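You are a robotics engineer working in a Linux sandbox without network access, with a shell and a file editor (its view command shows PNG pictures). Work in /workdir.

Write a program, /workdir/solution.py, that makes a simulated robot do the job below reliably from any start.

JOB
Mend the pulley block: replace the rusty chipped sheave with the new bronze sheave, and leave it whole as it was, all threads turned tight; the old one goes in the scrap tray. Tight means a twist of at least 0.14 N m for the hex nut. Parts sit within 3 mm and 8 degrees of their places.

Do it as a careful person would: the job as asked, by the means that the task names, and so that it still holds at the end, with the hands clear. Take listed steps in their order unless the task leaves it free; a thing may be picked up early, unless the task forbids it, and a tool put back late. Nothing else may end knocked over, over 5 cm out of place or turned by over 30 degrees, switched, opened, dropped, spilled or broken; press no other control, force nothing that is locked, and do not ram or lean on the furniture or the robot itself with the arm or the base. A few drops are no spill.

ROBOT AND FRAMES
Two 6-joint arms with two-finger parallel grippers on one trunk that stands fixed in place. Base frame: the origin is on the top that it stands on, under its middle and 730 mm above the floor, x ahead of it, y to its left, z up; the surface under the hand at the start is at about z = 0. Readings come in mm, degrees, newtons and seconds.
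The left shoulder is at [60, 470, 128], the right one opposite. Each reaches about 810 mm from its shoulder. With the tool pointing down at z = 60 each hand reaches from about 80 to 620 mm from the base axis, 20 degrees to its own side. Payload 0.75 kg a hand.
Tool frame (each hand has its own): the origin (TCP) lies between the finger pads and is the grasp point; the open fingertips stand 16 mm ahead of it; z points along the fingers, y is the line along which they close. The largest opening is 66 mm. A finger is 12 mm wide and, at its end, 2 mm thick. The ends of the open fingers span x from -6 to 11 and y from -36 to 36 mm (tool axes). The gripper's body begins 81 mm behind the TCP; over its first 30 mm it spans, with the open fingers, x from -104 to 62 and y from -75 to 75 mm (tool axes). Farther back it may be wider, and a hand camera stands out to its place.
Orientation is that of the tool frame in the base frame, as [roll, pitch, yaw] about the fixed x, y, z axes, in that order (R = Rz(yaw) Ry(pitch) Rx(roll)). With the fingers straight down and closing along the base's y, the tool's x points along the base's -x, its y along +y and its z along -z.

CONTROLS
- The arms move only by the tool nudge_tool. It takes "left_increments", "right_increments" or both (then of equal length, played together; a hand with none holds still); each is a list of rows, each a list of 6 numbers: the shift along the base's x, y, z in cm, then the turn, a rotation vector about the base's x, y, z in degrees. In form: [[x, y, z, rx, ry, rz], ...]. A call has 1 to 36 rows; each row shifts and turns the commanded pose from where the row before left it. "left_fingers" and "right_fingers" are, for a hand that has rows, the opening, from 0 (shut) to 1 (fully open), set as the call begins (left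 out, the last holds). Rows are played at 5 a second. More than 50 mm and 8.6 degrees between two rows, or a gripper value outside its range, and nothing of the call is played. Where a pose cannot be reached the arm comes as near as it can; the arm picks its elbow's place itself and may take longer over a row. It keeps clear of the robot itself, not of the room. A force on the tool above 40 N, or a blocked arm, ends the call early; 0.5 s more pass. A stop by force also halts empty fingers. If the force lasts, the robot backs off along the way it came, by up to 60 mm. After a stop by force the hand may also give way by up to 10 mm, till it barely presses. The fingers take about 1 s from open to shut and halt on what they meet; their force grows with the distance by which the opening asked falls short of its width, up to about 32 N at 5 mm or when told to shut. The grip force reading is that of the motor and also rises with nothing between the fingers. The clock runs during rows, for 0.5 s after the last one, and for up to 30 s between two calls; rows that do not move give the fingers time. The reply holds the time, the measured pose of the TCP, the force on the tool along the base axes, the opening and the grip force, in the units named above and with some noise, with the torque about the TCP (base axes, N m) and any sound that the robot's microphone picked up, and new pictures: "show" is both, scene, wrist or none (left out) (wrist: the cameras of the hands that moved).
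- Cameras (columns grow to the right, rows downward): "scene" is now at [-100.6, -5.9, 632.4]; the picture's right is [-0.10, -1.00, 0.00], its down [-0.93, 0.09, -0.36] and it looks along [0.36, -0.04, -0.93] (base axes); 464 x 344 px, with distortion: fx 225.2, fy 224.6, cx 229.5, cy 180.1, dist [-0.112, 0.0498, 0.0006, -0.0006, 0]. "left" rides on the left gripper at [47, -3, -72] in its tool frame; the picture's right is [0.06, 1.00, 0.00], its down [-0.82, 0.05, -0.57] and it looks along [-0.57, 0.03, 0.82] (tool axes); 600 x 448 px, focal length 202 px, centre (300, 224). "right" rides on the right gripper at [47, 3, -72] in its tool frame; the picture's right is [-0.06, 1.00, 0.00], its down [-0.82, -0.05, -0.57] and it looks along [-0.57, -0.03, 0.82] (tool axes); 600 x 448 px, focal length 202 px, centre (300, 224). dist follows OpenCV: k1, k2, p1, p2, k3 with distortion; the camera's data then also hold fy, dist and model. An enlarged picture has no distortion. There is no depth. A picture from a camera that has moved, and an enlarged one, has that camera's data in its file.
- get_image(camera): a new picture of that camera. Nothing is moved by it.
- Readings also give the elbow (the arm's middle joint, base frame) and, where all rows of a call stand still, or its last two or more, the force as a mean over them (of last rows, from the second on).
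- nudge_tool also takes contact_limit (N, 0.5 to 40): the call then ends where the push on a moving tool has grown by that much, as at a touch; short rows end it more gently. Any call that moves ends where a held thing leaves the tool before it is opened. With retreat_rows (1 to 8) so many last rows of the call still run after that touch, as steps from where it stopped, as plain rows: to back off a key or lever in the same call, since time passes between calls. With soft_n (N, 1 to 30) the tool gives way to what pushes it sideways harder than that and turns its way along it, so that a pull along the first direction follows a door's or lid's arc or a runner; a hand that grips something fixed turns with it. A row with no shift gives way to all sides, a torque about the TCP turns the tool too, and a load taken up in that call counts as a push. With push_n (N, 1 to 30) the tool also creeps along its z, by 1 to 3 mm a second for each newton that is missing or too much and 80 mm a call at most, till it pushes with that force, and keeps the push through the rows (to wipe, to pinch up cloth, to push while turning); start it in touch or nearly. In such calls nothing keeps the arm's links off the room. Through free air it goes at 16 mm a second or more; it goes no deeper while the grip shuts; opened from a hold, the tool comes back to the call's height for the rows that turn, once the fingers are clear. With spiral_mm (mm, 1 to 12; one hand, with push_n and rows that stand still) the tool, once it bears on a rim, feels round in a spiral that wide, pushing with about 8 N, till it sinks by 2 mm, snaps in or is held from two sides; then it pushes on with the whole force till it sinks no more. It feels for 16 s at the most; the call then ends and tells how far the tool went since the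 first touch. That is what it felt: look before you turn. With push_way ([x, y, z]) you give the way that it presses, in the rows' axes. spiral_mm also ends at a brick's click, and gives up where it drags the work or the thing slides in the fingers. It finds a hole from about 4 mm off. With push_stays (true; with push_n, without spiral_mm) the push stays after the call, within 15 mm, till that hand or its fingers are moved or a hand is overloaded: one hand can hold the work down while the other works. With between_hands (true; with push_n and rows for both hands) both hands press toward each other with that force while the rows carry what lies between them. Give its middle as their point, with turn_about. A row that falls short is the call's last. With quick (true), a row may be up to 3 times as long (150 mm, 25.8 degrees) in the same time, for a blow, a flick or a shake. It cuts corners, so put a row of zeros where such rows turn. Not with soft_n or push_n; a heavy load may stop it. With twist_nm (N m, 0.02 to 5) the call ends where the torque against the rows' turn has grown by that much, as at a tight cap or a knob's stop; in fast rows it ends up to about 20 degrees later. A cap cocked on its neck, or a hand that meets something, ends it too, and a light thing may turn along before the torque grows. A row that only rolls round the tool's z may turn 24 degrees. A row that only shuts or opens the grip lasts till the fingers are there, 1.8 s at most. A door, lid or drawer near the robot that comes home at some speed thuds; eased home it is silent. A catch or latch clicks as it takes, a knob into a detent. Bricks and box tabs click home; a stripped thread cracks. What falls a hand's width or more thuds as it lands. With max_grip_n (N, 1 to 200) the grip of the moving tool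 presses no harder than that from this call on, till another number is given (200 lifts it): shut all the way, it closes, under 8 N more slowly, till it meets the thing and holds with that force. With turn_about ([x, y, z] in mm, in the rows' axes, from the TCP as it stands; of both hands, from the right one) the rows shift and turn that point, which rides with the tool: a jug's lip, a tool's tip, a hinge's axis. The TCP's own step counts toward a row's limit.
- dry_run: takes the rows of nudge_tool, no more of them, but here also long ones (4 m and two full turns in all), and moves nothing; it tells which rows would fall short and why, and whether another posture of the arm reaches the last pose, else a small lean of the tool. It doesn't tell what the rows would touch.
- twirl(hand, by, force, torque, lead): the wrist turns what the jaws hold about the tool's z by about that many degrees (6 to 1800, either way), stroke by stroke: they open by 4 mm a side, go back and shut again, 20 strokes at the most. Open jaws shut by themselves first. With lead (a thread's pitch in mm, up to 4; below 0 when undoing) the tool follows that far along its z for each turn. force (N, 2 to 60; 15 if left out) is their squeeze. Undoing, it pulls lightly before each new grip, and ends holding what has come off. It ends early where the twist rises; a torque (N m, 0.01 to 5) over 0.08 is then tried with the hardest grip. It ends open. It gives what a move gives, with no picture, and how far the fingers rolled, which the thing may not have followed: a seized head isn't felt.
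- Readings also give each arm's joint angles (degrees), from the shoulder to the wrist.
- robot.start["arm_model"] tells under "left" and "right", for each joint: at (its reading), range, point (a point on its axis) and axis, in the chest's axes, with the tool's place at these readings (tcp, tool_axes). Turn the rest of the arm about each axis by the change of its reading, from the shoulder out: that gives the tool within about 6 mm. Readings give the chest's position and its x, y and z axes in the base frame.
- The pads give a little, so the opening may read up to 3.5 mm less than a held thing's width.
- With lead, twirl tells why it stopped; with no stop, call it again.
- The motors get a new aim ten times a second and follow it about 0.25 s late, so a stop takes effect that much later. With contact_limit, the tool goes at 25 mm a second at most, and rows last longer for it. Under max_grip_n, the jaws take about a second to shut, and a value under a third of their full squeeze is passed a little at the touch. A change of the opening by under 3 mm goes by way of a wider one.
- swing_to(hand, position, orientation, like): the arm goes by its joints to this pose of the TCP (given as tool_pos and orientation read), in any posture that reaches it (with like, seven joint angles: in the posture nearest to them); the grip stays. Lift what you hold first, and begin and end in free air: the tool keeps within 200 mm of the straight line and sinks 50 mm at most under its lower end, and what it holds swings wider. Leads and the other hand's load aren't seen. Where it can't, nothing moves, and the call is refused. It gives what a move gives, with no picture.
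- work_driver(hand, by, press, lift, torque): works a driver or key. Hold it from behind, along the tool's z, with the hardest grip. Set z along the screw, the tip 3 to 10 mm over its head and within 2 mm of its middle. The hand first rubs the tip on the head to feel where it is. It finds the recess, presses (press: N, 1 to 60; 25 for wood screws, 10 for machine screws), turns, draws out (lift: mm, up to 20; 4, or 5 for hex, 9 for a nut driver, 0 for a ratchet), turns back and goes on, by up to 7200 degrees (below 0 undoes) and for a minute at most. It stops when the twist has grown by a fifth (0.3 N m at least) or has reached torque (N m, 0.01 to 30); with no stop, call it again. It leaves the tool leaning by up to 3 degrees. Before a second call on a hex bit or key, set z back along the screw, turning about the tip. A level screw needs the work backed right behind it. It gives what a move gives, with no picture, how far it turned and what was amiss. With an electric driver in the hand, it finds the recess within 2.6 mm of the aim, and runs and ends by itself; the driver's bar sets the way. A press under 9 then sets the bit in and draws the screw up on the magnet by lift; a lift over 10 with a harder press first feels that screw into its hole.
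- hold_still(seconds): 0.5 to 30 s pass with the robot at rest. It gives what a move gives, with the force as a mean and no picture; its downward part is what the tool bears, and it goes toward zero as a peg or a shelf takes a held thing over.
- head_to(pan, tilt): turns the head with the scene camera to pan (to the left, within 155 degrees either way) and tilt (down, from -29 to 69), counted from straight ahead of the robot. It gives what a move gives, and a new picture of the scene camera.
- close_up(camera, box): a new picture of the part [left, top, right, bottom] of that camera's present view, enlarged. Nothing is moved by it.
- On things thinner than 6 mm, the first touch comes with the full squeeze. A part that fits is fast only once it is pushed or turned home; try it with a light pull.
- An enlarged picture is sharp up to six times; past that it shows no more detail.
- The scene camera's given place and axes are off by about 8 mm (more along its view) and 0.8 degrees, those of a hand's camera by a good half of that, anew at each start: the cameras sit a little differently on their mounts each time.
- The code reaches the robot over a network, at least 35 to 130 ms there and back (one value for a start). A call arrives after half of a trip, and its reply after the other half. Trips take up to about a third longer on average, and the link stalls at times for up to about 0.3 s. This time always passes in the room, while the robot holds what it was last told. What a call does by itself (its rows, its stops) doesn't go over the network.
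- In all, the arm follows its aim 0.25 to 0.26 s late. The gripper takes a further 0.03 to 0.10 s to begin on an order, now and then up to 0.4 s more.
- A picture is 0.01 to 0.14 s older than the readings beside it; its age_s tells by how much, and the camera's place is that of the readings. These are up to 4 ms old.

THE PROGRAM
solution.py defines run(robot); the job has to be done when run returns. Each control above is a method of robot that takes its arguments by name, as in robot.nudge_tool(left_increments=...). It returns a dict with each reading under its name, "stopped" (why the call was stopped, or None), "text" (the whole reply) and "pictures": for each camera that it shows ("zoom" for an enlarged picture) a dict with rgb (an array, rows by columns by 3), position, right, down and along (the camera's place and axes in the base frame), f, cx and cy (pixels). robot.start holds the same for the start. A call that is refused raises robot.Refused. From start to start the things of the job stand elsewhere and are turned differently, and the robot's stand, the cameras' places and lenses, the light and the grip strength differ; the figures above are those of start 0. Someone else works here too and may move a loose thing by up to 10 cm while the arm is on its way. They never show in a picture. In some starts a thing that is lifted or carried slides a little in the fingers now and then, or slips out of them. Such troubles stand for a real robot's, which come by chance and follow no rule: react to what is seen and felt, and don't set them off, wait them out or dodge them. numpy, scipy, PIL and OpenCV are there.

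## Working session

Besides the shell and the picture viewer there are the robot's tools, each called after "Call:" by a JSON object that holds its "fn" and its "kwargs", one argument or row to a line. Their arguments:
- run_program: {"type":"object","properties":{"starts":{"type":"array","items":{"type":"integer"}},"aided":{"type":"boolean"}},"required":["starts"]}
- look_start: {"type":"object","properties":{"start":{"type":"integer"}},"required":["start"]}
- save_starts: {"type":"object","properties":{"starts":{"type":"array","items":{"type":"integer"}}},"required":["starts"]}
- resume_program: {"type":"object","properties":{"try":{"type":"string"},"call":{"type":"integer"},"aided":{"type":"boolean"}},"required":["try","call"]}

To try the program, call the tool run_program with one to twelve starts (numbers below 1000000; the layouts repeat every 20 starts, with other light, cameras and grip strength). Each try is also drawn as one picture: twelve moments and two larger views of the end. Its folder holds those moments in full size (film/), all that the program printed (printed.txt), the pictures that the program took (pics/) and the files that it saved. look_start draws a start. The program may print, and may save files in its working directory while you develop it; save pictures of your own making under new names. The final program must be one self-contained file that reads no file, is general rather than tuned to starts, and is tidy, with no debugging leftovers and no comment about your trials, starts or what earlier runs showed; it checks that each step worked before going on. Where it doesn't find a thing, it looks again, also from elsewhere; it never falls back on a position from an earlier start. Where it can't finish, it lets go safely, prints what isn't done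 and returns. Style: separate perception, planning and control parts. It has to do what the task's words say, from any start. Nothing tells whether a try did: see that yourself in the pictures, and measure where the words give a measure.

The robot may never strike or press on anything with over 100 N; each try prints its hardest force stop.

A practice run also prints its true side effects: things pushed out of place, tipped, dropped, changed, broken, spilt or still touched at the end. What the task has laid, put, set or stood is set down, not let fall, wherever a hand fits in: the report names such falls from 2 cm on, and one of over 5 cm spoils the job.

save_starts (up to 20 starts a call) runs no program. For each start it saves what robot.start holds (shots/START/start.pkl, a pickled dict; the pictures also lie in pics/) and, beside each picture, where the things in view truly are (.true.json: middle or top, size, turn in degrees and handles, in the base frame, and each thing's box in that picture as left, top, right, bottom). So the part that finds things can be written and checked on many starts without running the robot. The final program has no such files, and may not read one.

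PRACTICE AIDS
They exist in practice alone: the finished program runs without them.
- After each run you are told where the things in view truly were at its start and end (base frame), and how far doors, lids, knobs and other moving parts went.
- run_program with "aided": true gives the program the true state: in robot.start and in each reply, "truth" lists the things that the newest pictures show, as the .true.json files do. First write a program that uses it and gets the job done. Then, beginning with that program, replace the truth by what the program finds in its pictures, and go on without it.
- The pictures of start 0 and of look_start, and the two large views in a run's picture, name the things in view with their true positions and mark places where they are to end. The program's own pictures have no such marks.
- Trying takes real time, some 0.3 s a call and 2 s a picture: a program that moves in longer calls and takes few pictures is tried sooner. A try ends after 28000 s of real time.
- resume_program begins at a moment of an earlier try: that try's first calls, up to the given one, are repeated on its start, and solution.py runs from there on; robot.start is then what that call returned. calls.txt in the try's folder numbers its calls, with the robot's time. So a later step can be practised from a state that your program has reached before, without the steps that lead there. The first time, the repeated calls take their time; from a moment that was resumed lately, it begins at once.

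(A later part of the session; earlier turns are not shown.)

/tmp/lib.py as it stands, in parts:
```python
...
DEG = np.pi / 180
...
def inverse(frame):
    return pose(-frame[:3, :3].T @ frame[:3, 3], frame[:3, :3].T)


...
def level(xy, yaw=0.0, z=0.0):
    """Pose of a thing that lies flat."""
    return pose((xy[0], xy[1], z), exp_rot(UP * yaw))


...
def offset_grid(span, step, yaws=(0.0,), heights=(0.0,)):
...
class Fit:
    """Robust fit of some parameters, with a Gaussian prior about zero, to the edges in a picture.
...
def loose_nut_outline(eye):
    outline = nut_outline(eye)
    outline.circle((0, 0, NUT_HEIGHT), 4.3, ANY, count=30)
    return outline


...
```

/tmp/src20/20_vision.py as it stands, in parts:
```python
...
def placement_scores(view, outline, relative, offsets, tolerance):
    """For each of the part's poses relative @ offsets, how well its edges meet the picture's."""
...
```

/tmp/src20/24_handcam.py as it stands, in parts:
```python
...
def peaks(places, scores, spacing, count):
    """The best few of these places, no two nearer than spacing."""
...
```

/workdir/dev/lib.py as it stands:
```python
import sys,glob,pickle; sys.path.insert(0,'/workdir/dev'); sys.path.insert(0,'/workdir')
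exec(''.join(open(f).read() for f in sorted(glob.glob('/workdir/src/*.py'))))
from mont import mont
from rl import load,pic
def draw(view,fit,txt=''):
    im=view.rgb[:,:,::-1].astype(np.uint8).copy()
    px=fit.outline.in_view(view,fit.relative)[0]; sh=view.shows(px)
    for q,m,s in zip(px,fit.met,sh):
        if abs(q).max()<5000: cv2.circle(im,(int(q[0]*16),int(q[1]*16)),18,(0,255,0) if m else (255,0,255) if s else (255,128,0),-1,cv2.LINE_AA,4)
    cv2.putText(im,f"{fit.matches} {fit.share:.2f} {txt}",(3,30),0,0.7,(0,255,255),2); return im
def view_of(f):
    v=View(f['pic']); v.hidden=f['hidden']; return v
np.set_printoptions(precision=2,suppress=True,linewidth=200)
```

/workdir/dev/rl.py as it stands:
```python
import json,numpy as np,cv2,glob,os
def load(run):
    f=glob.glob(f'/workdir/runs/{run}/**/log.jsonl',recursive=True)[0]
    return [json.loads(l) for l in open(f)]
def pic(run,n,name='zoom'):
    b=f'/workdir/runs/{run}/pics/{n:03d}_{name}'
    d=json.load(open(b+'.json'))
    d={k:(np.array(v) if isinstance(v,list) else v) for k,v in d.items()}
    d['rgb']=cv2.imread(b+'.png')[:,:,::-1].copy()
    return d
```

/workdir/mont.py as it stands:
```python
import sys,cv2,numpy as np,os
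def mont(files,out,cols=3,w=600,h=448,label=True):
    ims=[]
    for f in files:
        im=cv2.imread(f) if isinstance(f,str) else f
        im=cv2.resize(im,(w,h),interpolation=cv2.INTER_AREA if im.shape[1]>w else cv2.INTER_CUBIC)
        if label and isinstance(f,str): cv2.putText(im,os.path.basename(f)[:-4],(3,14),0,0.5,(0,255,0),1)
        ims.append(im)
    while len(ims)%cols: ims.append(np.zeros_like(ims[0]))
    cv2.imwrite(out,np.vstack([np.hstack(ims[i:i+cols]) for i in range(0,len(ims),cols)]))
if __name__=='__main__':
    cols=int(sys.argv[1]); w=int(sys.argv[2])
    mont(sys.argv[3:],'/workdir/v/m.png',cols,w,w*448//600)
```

```bash
cd /workdir && cat > /tmp/t1.py <<'EOF'
import sys; sys.path.insert(0,'/workdir/dev')
from lib import *
import lib
F=[f for f in pickle.load(open('/tmp/n_020_start31.pkl','rb')) if f['n'] in (412,413,424,425,436,437,448,449)]
ims=[]
for f in F:
    v=view_of(f); rel=f['rel']
    # level guess
    o=loose_nut_outline(inverse(rel)[:3,3]); offs=offset_grid(4,0.25,np.arange(-30,30,3)*DEG)
    sc=placement_scores(v,o,rel,offs,0.1)
    res=[]
    for p in peaks(np.c_[offs[:,:2,3],np.arctan2(offs[:,1,0],offs[:,0,0])],sc/sc.max(),1.0,5):
        fit=Fit(v,loose_nut_outline,lambda x: rel@level(x[:2],x[3],x[2]),np.diag([9,9,1,1.])**2,np.r_[p[:2],0,p[2]],(0.6,0.6,0.4))
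        res.append(fit)
    g=v.rgb[...,1]; noise=1.48*np.median(np.abs(g-cv2.GaussianBlur(g,(0,0),2)))
    b=cv2.GaussianBlur(v.rgb,(0,0),1.0); gm=np.sqrt((np.diff(b,axis=1)**2).mean(-1))
    print(f['n'],round(f['share'],2),[round(r.share,2) for r in res],'px/mm',(v.focal[0]/rel[2,3]).round(1),'noise',noise,'grad',np.percentile(gm,[50,90,99]))
    ims.append(draw(v,max(res,key=lambda r:r.share),str(f['n'])))
for i,im in enumerate(ims): cv2.imwrite(f'/tmp/i{i}.png',im)
EOF
python3 /tmp/t1.py | sed 's/np.float64//g'; python3 mont.py 3 500 /tmp/i[0-5].png
```

```text
412 0.36 [(0.63), (0.35), (0.4), (0.36), (0.26)] px/mm 11.0 noise 1.4722146 grad [0.4  1.02 6.7 ]
413 0.33 [(0.61), (0.39), (0.41), (0.38), (0.29)] px/mm 4.8 noise 1.500144 grad [ 0.43  1.2  14.21]
424 0.58 [(0.58), (0.33), (0.38), (0.33), (0.26)] px/mm 11.3 noise 1.4630176 grad [0.39 0.97 6.32]
425 0.42 [(0.64), (0.37), (0.4), (0.37), (0.31)] px/mm 4.9 noise 1.5062132 grad [ 0.43  1.2  14.01]
436 0.58 [(0.59), (0.33), (0.37), (0.33), (0.25)] px/mm 11.3 noise 1.464254 grad [0.39 0.98 6.28]
437 0.32 [(0.61), (0.61), (0.4), (0.4), (0.31)] px/mm 4.9 noise 1.495029 grad [ 0.42  1.17 13.59]
448 0.59 [(0.59), (0.34), (0.39), (0.37), (0.26)] px/mm 11.0 noise 1.463537 grad [0.39 1.01 6.8 ]
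449 0.33 [(0.59), (0.38), (0.35), (0.33), (0.29)] px/mm 4.8 noise 1.494823 grad [ 0.41  1.12 12.73]
```

View /workdir/v/m.png

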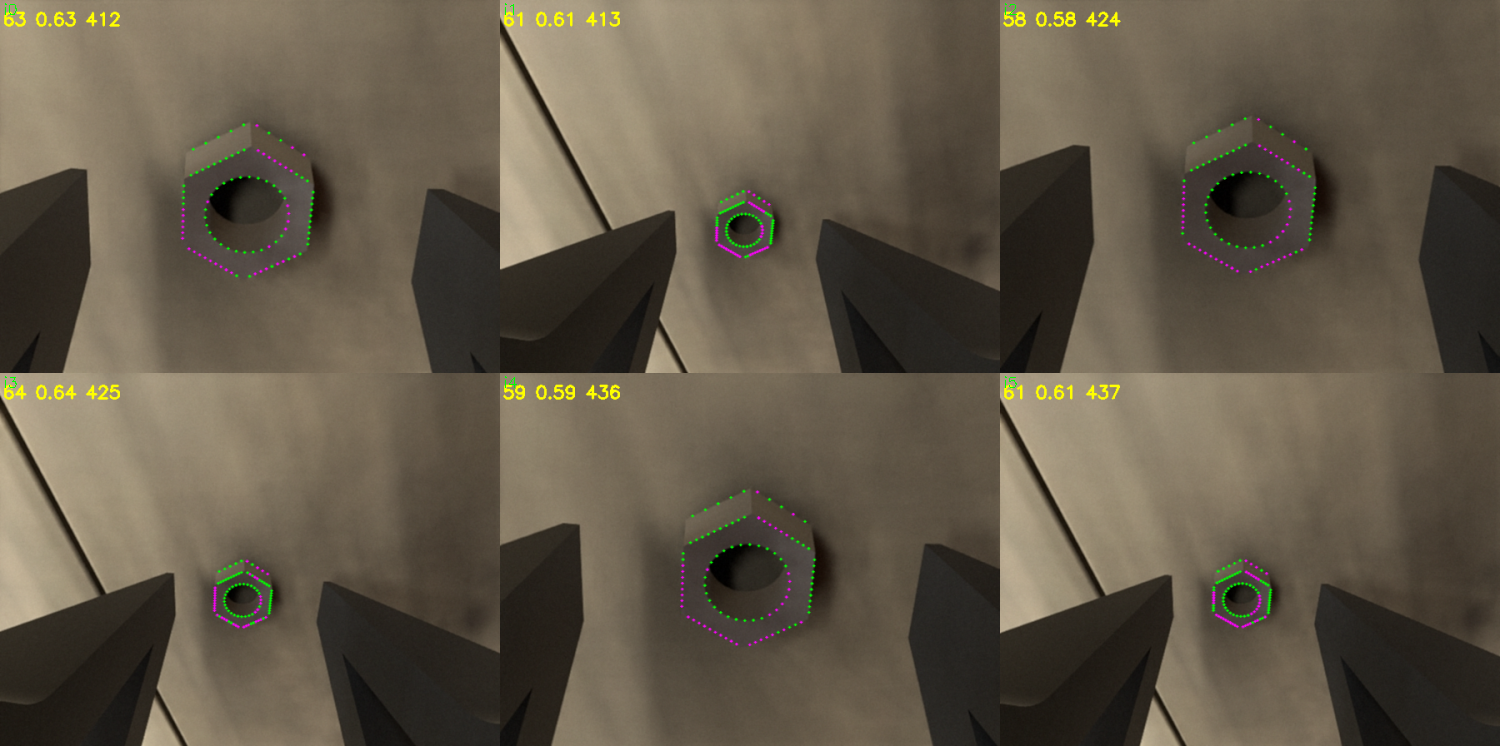

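```bash
cd /workdir && wc -l src/*.py && cat src/00_header.py src/10_geometry.py src/20_vision.py
```

```text
    5 src/00_header.py
  139 src/10_geometry.py
  209 src/20_vision.py
  148 src/22_shapes.py
  111 src/23_things.py
  308 src/24_handcam.py
  100 src/27_planning.py
  263 src/30_arm.py
  432 src/40_hand.py
  125 src/50_job.py
 1840 total
"""Mends a pulley block: takes it apart, scraps its rusty sheave, fits the bronze one and screws it together again.

Perception fits outlines of the parts to the pictures. Planning chooses hands, headings, routes and free
spots. Control moves the soft arms by sight and touch. The job ties them together and repeats a step that fails.
"""
import cv2
import numpy as np
from scipy.optimize import least_squares
from scipy.spatial.transform import Rotation

# ======================================================================================
# Geometry and kinematics (mm; angles in radians unless a name or docstring says degrees)
# ======================================================================================

DEG = np.pi / 180
UP = np.array([0.0, 0.0, 1.0])
JOINTS = [0, 1, 3, 4, 5, 6]  # the six real joints among the seven readings


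def exp_rot(vector):
    return Rotation.from_rotvec(vector).as_matrix()


def log_rot(matrix):
    return Rotation.from_matrix(matrix).as_rotvec()


def pose(position=(0, 0, 0), rotation=np.eye(3)):
    result = np.eye(4)
    result[:3, :3] = rotation
    result[:3, 3] = position
    return result


def inverse(frame):
    return pose(-frame[:3, :3].T @ frame[:3, 3], frame[:3, :3].T)


def apply(frame, points):
    return np.asarray(points, float) @ frame[:3, :3].T + frame[:3, 3]


def level(xy, yaw=0.0, z=0.0):
    """Pose of a thing that lies flat."""
    return pose((xy[0], xy[1], z), exp_rot(UP * yaw))


def pointing_down(xy, z, yaw):
    """Tool pose with the fingers down and the tool's x (the camera's side) heading along yaw."""
    return pose((xy[0], xy[1], z), exp_rot(UP * yaw) @ np.diag([1.0, -1.0, -1.0]))


def raised(frame, height):
    return pose(UP * height) @ frame


def heading(frame):
    return np.arctan2(frame[1, 0], frame[0, 0])


def direction(yaw):
    return np.array([np.cos(yaw), np.sin(yaw)])


def wrap(angle, period=2 * np.pi):
    return (angle + period / 2) % period - period / 2


def distance(a, b):
    return float(np.linalg.norm(np.asarray(a)[:2] - np.asarray(b)[:2]))


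def difference(target, frame):
    """Shift and rotation vector, in base axes, that take frame to target."""
    return np.r_[target[:3, 3] - frame[:3, 3], log_rot(target[:3, :3] @ frame[:3, :3].T)]


def displaced(frame, step):
    return pose(frame[:3, 3] + step[:3], exp_rot(step[3:]) @ frame[:3, :3])


def box_around(frame, half_x, half_y, top):
    return apply(frame, [(x, y, z) for x in (-half_x, half_x) for y in (-half_y, half_y) for z in (0, top)])


def polygon(radius, count):
    return radius * direction(np.arange(count) * 2 * np.pi / count).T


def rectangle(half_x, half_y):
    return np.array([(1, -1), (1, 1), (-1, 1), (-1, -1)]) * (half_x, half_y)


def tilt(frame):
    return np.arccos(min(1.0, abs(frame[2, 2])))


class Chain:
    """Forward and inverse kinematics of one arm."""

    def __init__(self, start, side):
        model = start["arm_model"][side]
        chest = np.array(start["chest position"])
        axes, tool_axes = np.array(model["axis"])[JOINTS], np.array(model["tool_axes"])
        self.senses = np.r_[np.ones(5), np.sign(axes[5] @ tool_axes[2])]  # the last joint counts about the tool's z
        self.rest = self.angles_of(model["at"])
        self.limits = np.array(model["range"])[JOINTS] * DEG
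        self.points = np.array(model["point"])[JOINTS] + chest
        self.axes = axes * (self.senses / np.linalg.norm(axes, axis=1))[:, None]
        self.tool = pose(np.array(model["tcp"]) + chest, exp_rot(log_rot(tool_axes.T)))
        self.shoulder = self.points[1]
        self.hand_length = np.linalg.norm(self.tool[:3, 3] - self.points[4])
        self.length = np.linalg.norm(self.points[2] - self.shoulder) + np.linalg.norm(self.points[4] - self.points[2])

    def angles_of(self, readings):
        return np.array(readings)[JOINTS] * self.senses * DEG

    def forward(self, angles):
        """Tool pose and Jacobian."""
        frame, axes, points = np.eye(4), [], []
        for axis, point, turn in zip(self.axes, self.points, exp_rot(self.axes * (angles - self.rest)[:, None])):
            axes.append(frame[:3, :3] @ axis)
            points.append(apply(frame, point))
            frame = frame @ pose(point - turn @ point, turn)
        frame = frame @ self.tool
        return frame, np.vstack([np.cross(axes, frame[:3, 3] - points).T, np.transpose(axes)])

    def solve(self, target, seed):
        """Joint angles near seed that reach target, or None."""
        angles = np.array(seed, float)
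        for _ in range(60):
            frame, jacobian = self.forward(angles)
            step = np.linalg.lstsq(jacobian, difference(target, frame), rcond=None)[0]
            size = np.abs(step).max()
            if size < 1e-6:
                return angles
            angles += step * min(1.0, 0.3 / size)
        return None

    def spare_reach(self, target):
        """How much farther the wrist could go from the shoulder with the tool at target."""
        wrist = target[:3, 3] - target[:3, 2] * self.hand_length
        return self.length - np.linalg.norm(wrist - self.shoulder)


# ======================================================================================
# Perception: pictures, outlines of the parts, and fitting the one to the other
# ======================================================================================

# How an edge shows: by colour weights whose sum is higher inside it, or by any change of colour.
RED, GREY, DARK, ANY = np.float32([(1, -1.15, 0), (-1, 0, 1), (-0.33, -0.34, -0.33), (0, 0, 0)])


class View:
    """One picture with its camera's data."""

    def __init__(self, picture):
        self.rgb = picture["rgb"].astype(np.float32)
        self.size = np.array(self.rgb.shape[1::-1])
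        self.focal = np.array([picture["f"], picture.get("fy", picture["f"])], float)
        self.centre = np.array([picture["cx"], picture["cy"]]) - 0.5
        self.dist = picture.get("dist")
        axes = np.array([picture["right"], picture["down"], picture["along"]]).T
        self.camera = pose(picture["position"], exp_rot(log_rot(axes)))
        self.hidden = np.zeros(self.rgb.shape[:2], np.uint8)
        self._blurred = {}

    def pixels(self, points):
        """Pixels of points given in the camera's frame."""
        flat = points[..., :2] / np.maximum(points[..., 2:], 1.0)
        if self.dist is not None:
            r2 = (flat ** 2).sum(-1, keepdims=True)
            flat = flat * (1 + self.dist[0] * r2 + self.dist[1] * r2 ** 2)
        return flat * self.focal + self.centre

    def project(self, points):
        """Pixels of points given in the base frame."""
        return self.pixels(apply(inverse(self.camera), points))

    def sample(self, pixels, blur=1.0):
        blur = round(blur, 1)
        if blur not in self._blurred:
            self._blurred[blur] = cv2.GaussianBlur(self.rgb, (0, 0), blur)
        return cv2.remap(self._blurred[blur], pixels.astype(np.float32), None, cv2.INTER_LINEAR,
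                         borderMode=cv2.BORDER_REPLICATE)

    def remove_shading(self):
        """Leaves the colours, but makes shadows and highlights equally bright."""
        shades = cv2.GaussianBlur(self.rgb, (0, 0), 1.0) + 8
        self.rgb, self._blurred = 130 * shades / shades.mean(-1, keepdims=True), {}

    def hide(self, polygon, margin=3):
        """Marks a part of the picture as covered by something nearer."""
        corners = np.clip(polygon, -20000, 20000).astype(np.int32).reshape(1, -1, 2)
        cv2.fillPoly(self.hidden, corners, 1)
        cv2.polylines(self.hidden, corners, True, 1, 2 * margin)

    def hide_behind(self, points):
        self.hide(cv2.convexHull(self.project(points).astype(np.float32)))

    def shows(self, pixels):
        index = np.clip(np.round(pixels), 0, self.size - 1).astype(int)
        inside = ((pixels > 3) & (pixels < self.size - 4)).all(-1)
        return inside & (self.hidden[index[..., 1], index[..., 0]] == 0)


class Outline:
    """Points along a part's edges, in the part's frame.

    Edges run anticlockwise about their face; slack is how far (mm) an edge may lie off.
    """

    def __init__(self, least_share=0.55):
        self.least_share = least_share  # of the points that must meet an edge for the part to count as seen
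        self.points, self.tangents = np.zeros((0, 3)), np.zeros((0, 3))
        self.looks, self.slack = np.zeros((0, 3), np.float32), np.zeros(0)

    def add(self, points, tangents, look, slack=0.05, keep=None):
        if keep is not None:
            chosen = keep(points)
            points, tangents = points[chosen], tangents[chosen]
        self.points = np.vstack([self.points, points])
        self.tangents = np.vstack([self.tangents, tangents])
        self.looks = np.vstack([self.looks, np.tile(look, (len(points), 1))])
        self.slack = np.append(self.slack, [slack] * len(points))

    def line(self, a, b, look, step=2.0, trim=1.5, **options):
        a, b = np.array(a, float), np.array(b, float)
        length = np.linalg.norm(b - a)
        along = np.linspace(trim, length - trim, max(2, int(length / step)))[:, None]
        self.add(a + along * (b - a) / length, np.tile((b - a) / length, (len(along), 1)), look, **options)

    def circle(self, centre, radius, look, count=24, **options):
        angle = np.arange(count) * 2 * np.pi / count
        cos, sin, zero = np.cos(angle), np.sin(angle), np.zeros(count)
        self.add(np.array(centre) + radius * np.c_[cos, sin, zero], np.c_[-sin, cos, zero], look, **options)

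    def in_view(self, view, relative):
        """Pixels, outward unit normals and pixels per mm, for the part at `relative` in the camera's frame."""
        points = apply(relative, self.points)
        pixels = view.pixels(points)
        along = view.pixels(apply(relative, self.points + 0.1 * self.tangents)) - pixels
        along /= np.linalg.norm(along, axis=1)[:, None] + 1e-9
        return pixels, np.c_[-along[:, 1], along[:, 0]], view.focal[0] / np.maximum(points[:, 2], 1.0)

    def contrast(self, view, pixels, across, blur):
        """How strongly each edge shows at pixels (candidates x points x 2), over +- across."""
        change = view.sample(pixels - across, blur) - view.sample(pixels + across, blur)
        return np.where(self.looks.any(1), np.einsum("cpk,pk->cp", change, self.looks),
                        np.sqrt(np.einsum("cpk,cpk->cp", change, change) / 3))


def placement_scores(view, outline, relative, offsets, tolerance):
    """For each of the part's poses relative @ offsets, how well its edges meet the picture's."""
    _, normals, scale = outline.in_view(view, relative)
    reach = max(1.0, tolerance * np.median(scale))
    scores = []
    for batch in np.array_split(relative @ offsets, len(offsets) // 2000 + 1):
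        pixels = view.pixels(outline.points @ batch[:, :3, :3].transpose(0, 2, 1) + batch[:, None, :3, 3])
        steps = outline.contrast(view, pixels, normals * reach, max(1.0, reach / 2))
        scores.append((np.tanh(steps / 25) * view.shows(pixels)).mean(1))
    return np.concatenate(scores)


def best_placement(view, outline, relative, offsets, tolerance):
    return offsets[placement_scores(view, outline, relative, offsets, tolerance).argmax()]


def offset_grid(span, step, yaws=(0.0,), heights=(0.0,)):
    shifts = np.arange(-round(span / step), round(span / step) + 1) * step
    x, y, z, yaw = (axis.ravel() for axis in np.meshgrid(shifts, shifts, heights, yaws))
    offsets = np.tile(np.eye(4), (len(x), 1, 1))
    offsets[:, :3, :3] = exp_rot(UP * yaw[:, None])
    offsets[:, :3, 3] = np.c_[x, y, z]
    return offsets


def coarse_search(view, shape, relative, doubt, yaw_doubt, height_doubt=0.0, finest=0.8):
    """The offset, in a part's own frame, that best lays its outline on the picture; searched from coarse to fine."""
    found = np.eye(4)
    while True:
        outline = shape(inverse(relative @ found)[:3, 3])
        radius = np.linalg.norm(outline.points[:, :2], axis=1).max()
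        step = max(finest, min(doubt, radius) / 7)
        yaw_step = min(8 * DEG, 1.5 * step / radius)
        yaws = np.arange(-round(yaw_doubt / yaw_step), round(yaw_doubt / yaw_step) + 1) * yaw_step
        heights = np.arange(-int(height_doubt / step / 3), int(height_doubt / step / 3) + 1) * step * 3
        found = found @ best_placement(view, outline, relative @ found, offset_grid(doubt, step, yaws, heights), step)
        if step <= finest:
            return found
        doubt, yaw_doubt, height_doubt = 2 * step, min(yaw_doubt, 1.5 * yaw_step), min(height_doubt, 4 * step)


def edge_candidates(view, outline, pixels, normals, span):
    """For each outline point, the offsets (pixels) along its normal of up to three clear edges."""
    offsets = np.arange(-span - 1, span + 1.01, 0.5)
    steps = outline.contrast(view, pixels + offsets[:, None, None] * normals, normals * 0.5, 1.0).T
    before, here, after = steps[:, :-2], steps[:, 1:-1], steps[:, 2:]
    strength = np.where((here >= before) & (here > after) & (here > 2.5), here, 0.0)
    place = offsets[1:-1] + 0.25 * (before - after) / np.minimum(before - 2 * here + after, -1e-6)
    order = np.argsort(-strength, axis=1)[:, :3]
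    strength, place = np.take_along_axis(strength, order, 1), np.take_along_axis(place, order, 1)
    return np.where(strength > 0.35 * strength[:, :1], place, 1e3)


class Fit:
    """Robust fit of some parameters, with a Gaussian prior about zero, to the edges in a picture.

    place(parameters) gives the part's pose in the camera's frame, and shape(eye) its outline as
    seen from a point in its own frame. spans are the search widths (mm) of the successive rounds.
    """

    POINTS_PER_MEASUREMENT = 8.0  # neighbouring edge points share their errors

    def __init__(self, view, shape, place, prior, start, spans):
        self.values = np.array(start, float)
        weight_of_prior = np.linalg.inv(prior)
        nudges = np.diag(np.sqrt(np.diag(prior)) * 1e-3)
        for span in spans:
            relative = place(self.values)
            outline = shape(inverse(relative)[:3, 3])
            pixels, normals, scale = outline.in_view(view, relative)
            shown = view.shows(pixels)
            width = max(2.0, (span + 2 * outline.slack.min()) * np.median(scale))
            candidates = edge_candidates(view, outline, pixels, normals, width)
            slopes = np.transpose([((view.pixels(apply(place(self.values + nudge), outline.points)) - pixels)
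                                    * normals).sum(1) / nudge.max() for nudge in nudges])
            noise = np.hypot(0.3, outline.slack * scale)
            change = np.zeros(len(start))
            for softness in (0.6, 0.4, 0.25, 0.2):
                misses = candidates - (slopes @ change)[:, None]
                miss = np.take_along_axis(misses, np.abs(misses).argmin(1)[:, None], 1)[:, 0]
                trust = shown / (1 + (miss / np.maximum(softness * width, 2 * noise)) ** 2) ** 2
                weights = trust / noise ** 2 / self.POINTS_PER_MEASUREMENT
                information = slopes.T @ (slopes * weights[:, None]) + weight_of_prior
                change += np.linalg.solve(information, slopes.T @ (weights * miss)
                                          - weight_of_prior @ (self.values + change))
            self.values += change
        self.covariance = np.linalg.inv(information)
        self.outline, self.relative = outline, place(self.values)
        self.met = shown & (np.abs(miss) < 3 * noise)
        self.matches = int(self.met.sum())
        self.share = self.matches / max(1, shown.sum())
        self.good = self.matches >= 30 and self.share >= outline.least_share


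def fit_level(view, shape, guess, doubt, yaw_doubt, height_doubt):
    """Pose of a part that lies level near guess, with the camera where the view has it; and the fit."""
    relative = inverse(view.camera) @ guess
    found = coarse_search(view, shape, relative, doubt, yaw_doubt, min(doubt, height_doubt))
    fit = Fit(view, shape, lambda values: relative @ level(values[:2], values[3], values[2]),
              np.diag([doubt, doubt, 12.0, 1.0]) ** 2, np.r_[found[:3, 3], heading(found)], (1.5, 1.0, 0.6, 0.4))
    return view.camera @ fit.relative, fit
```

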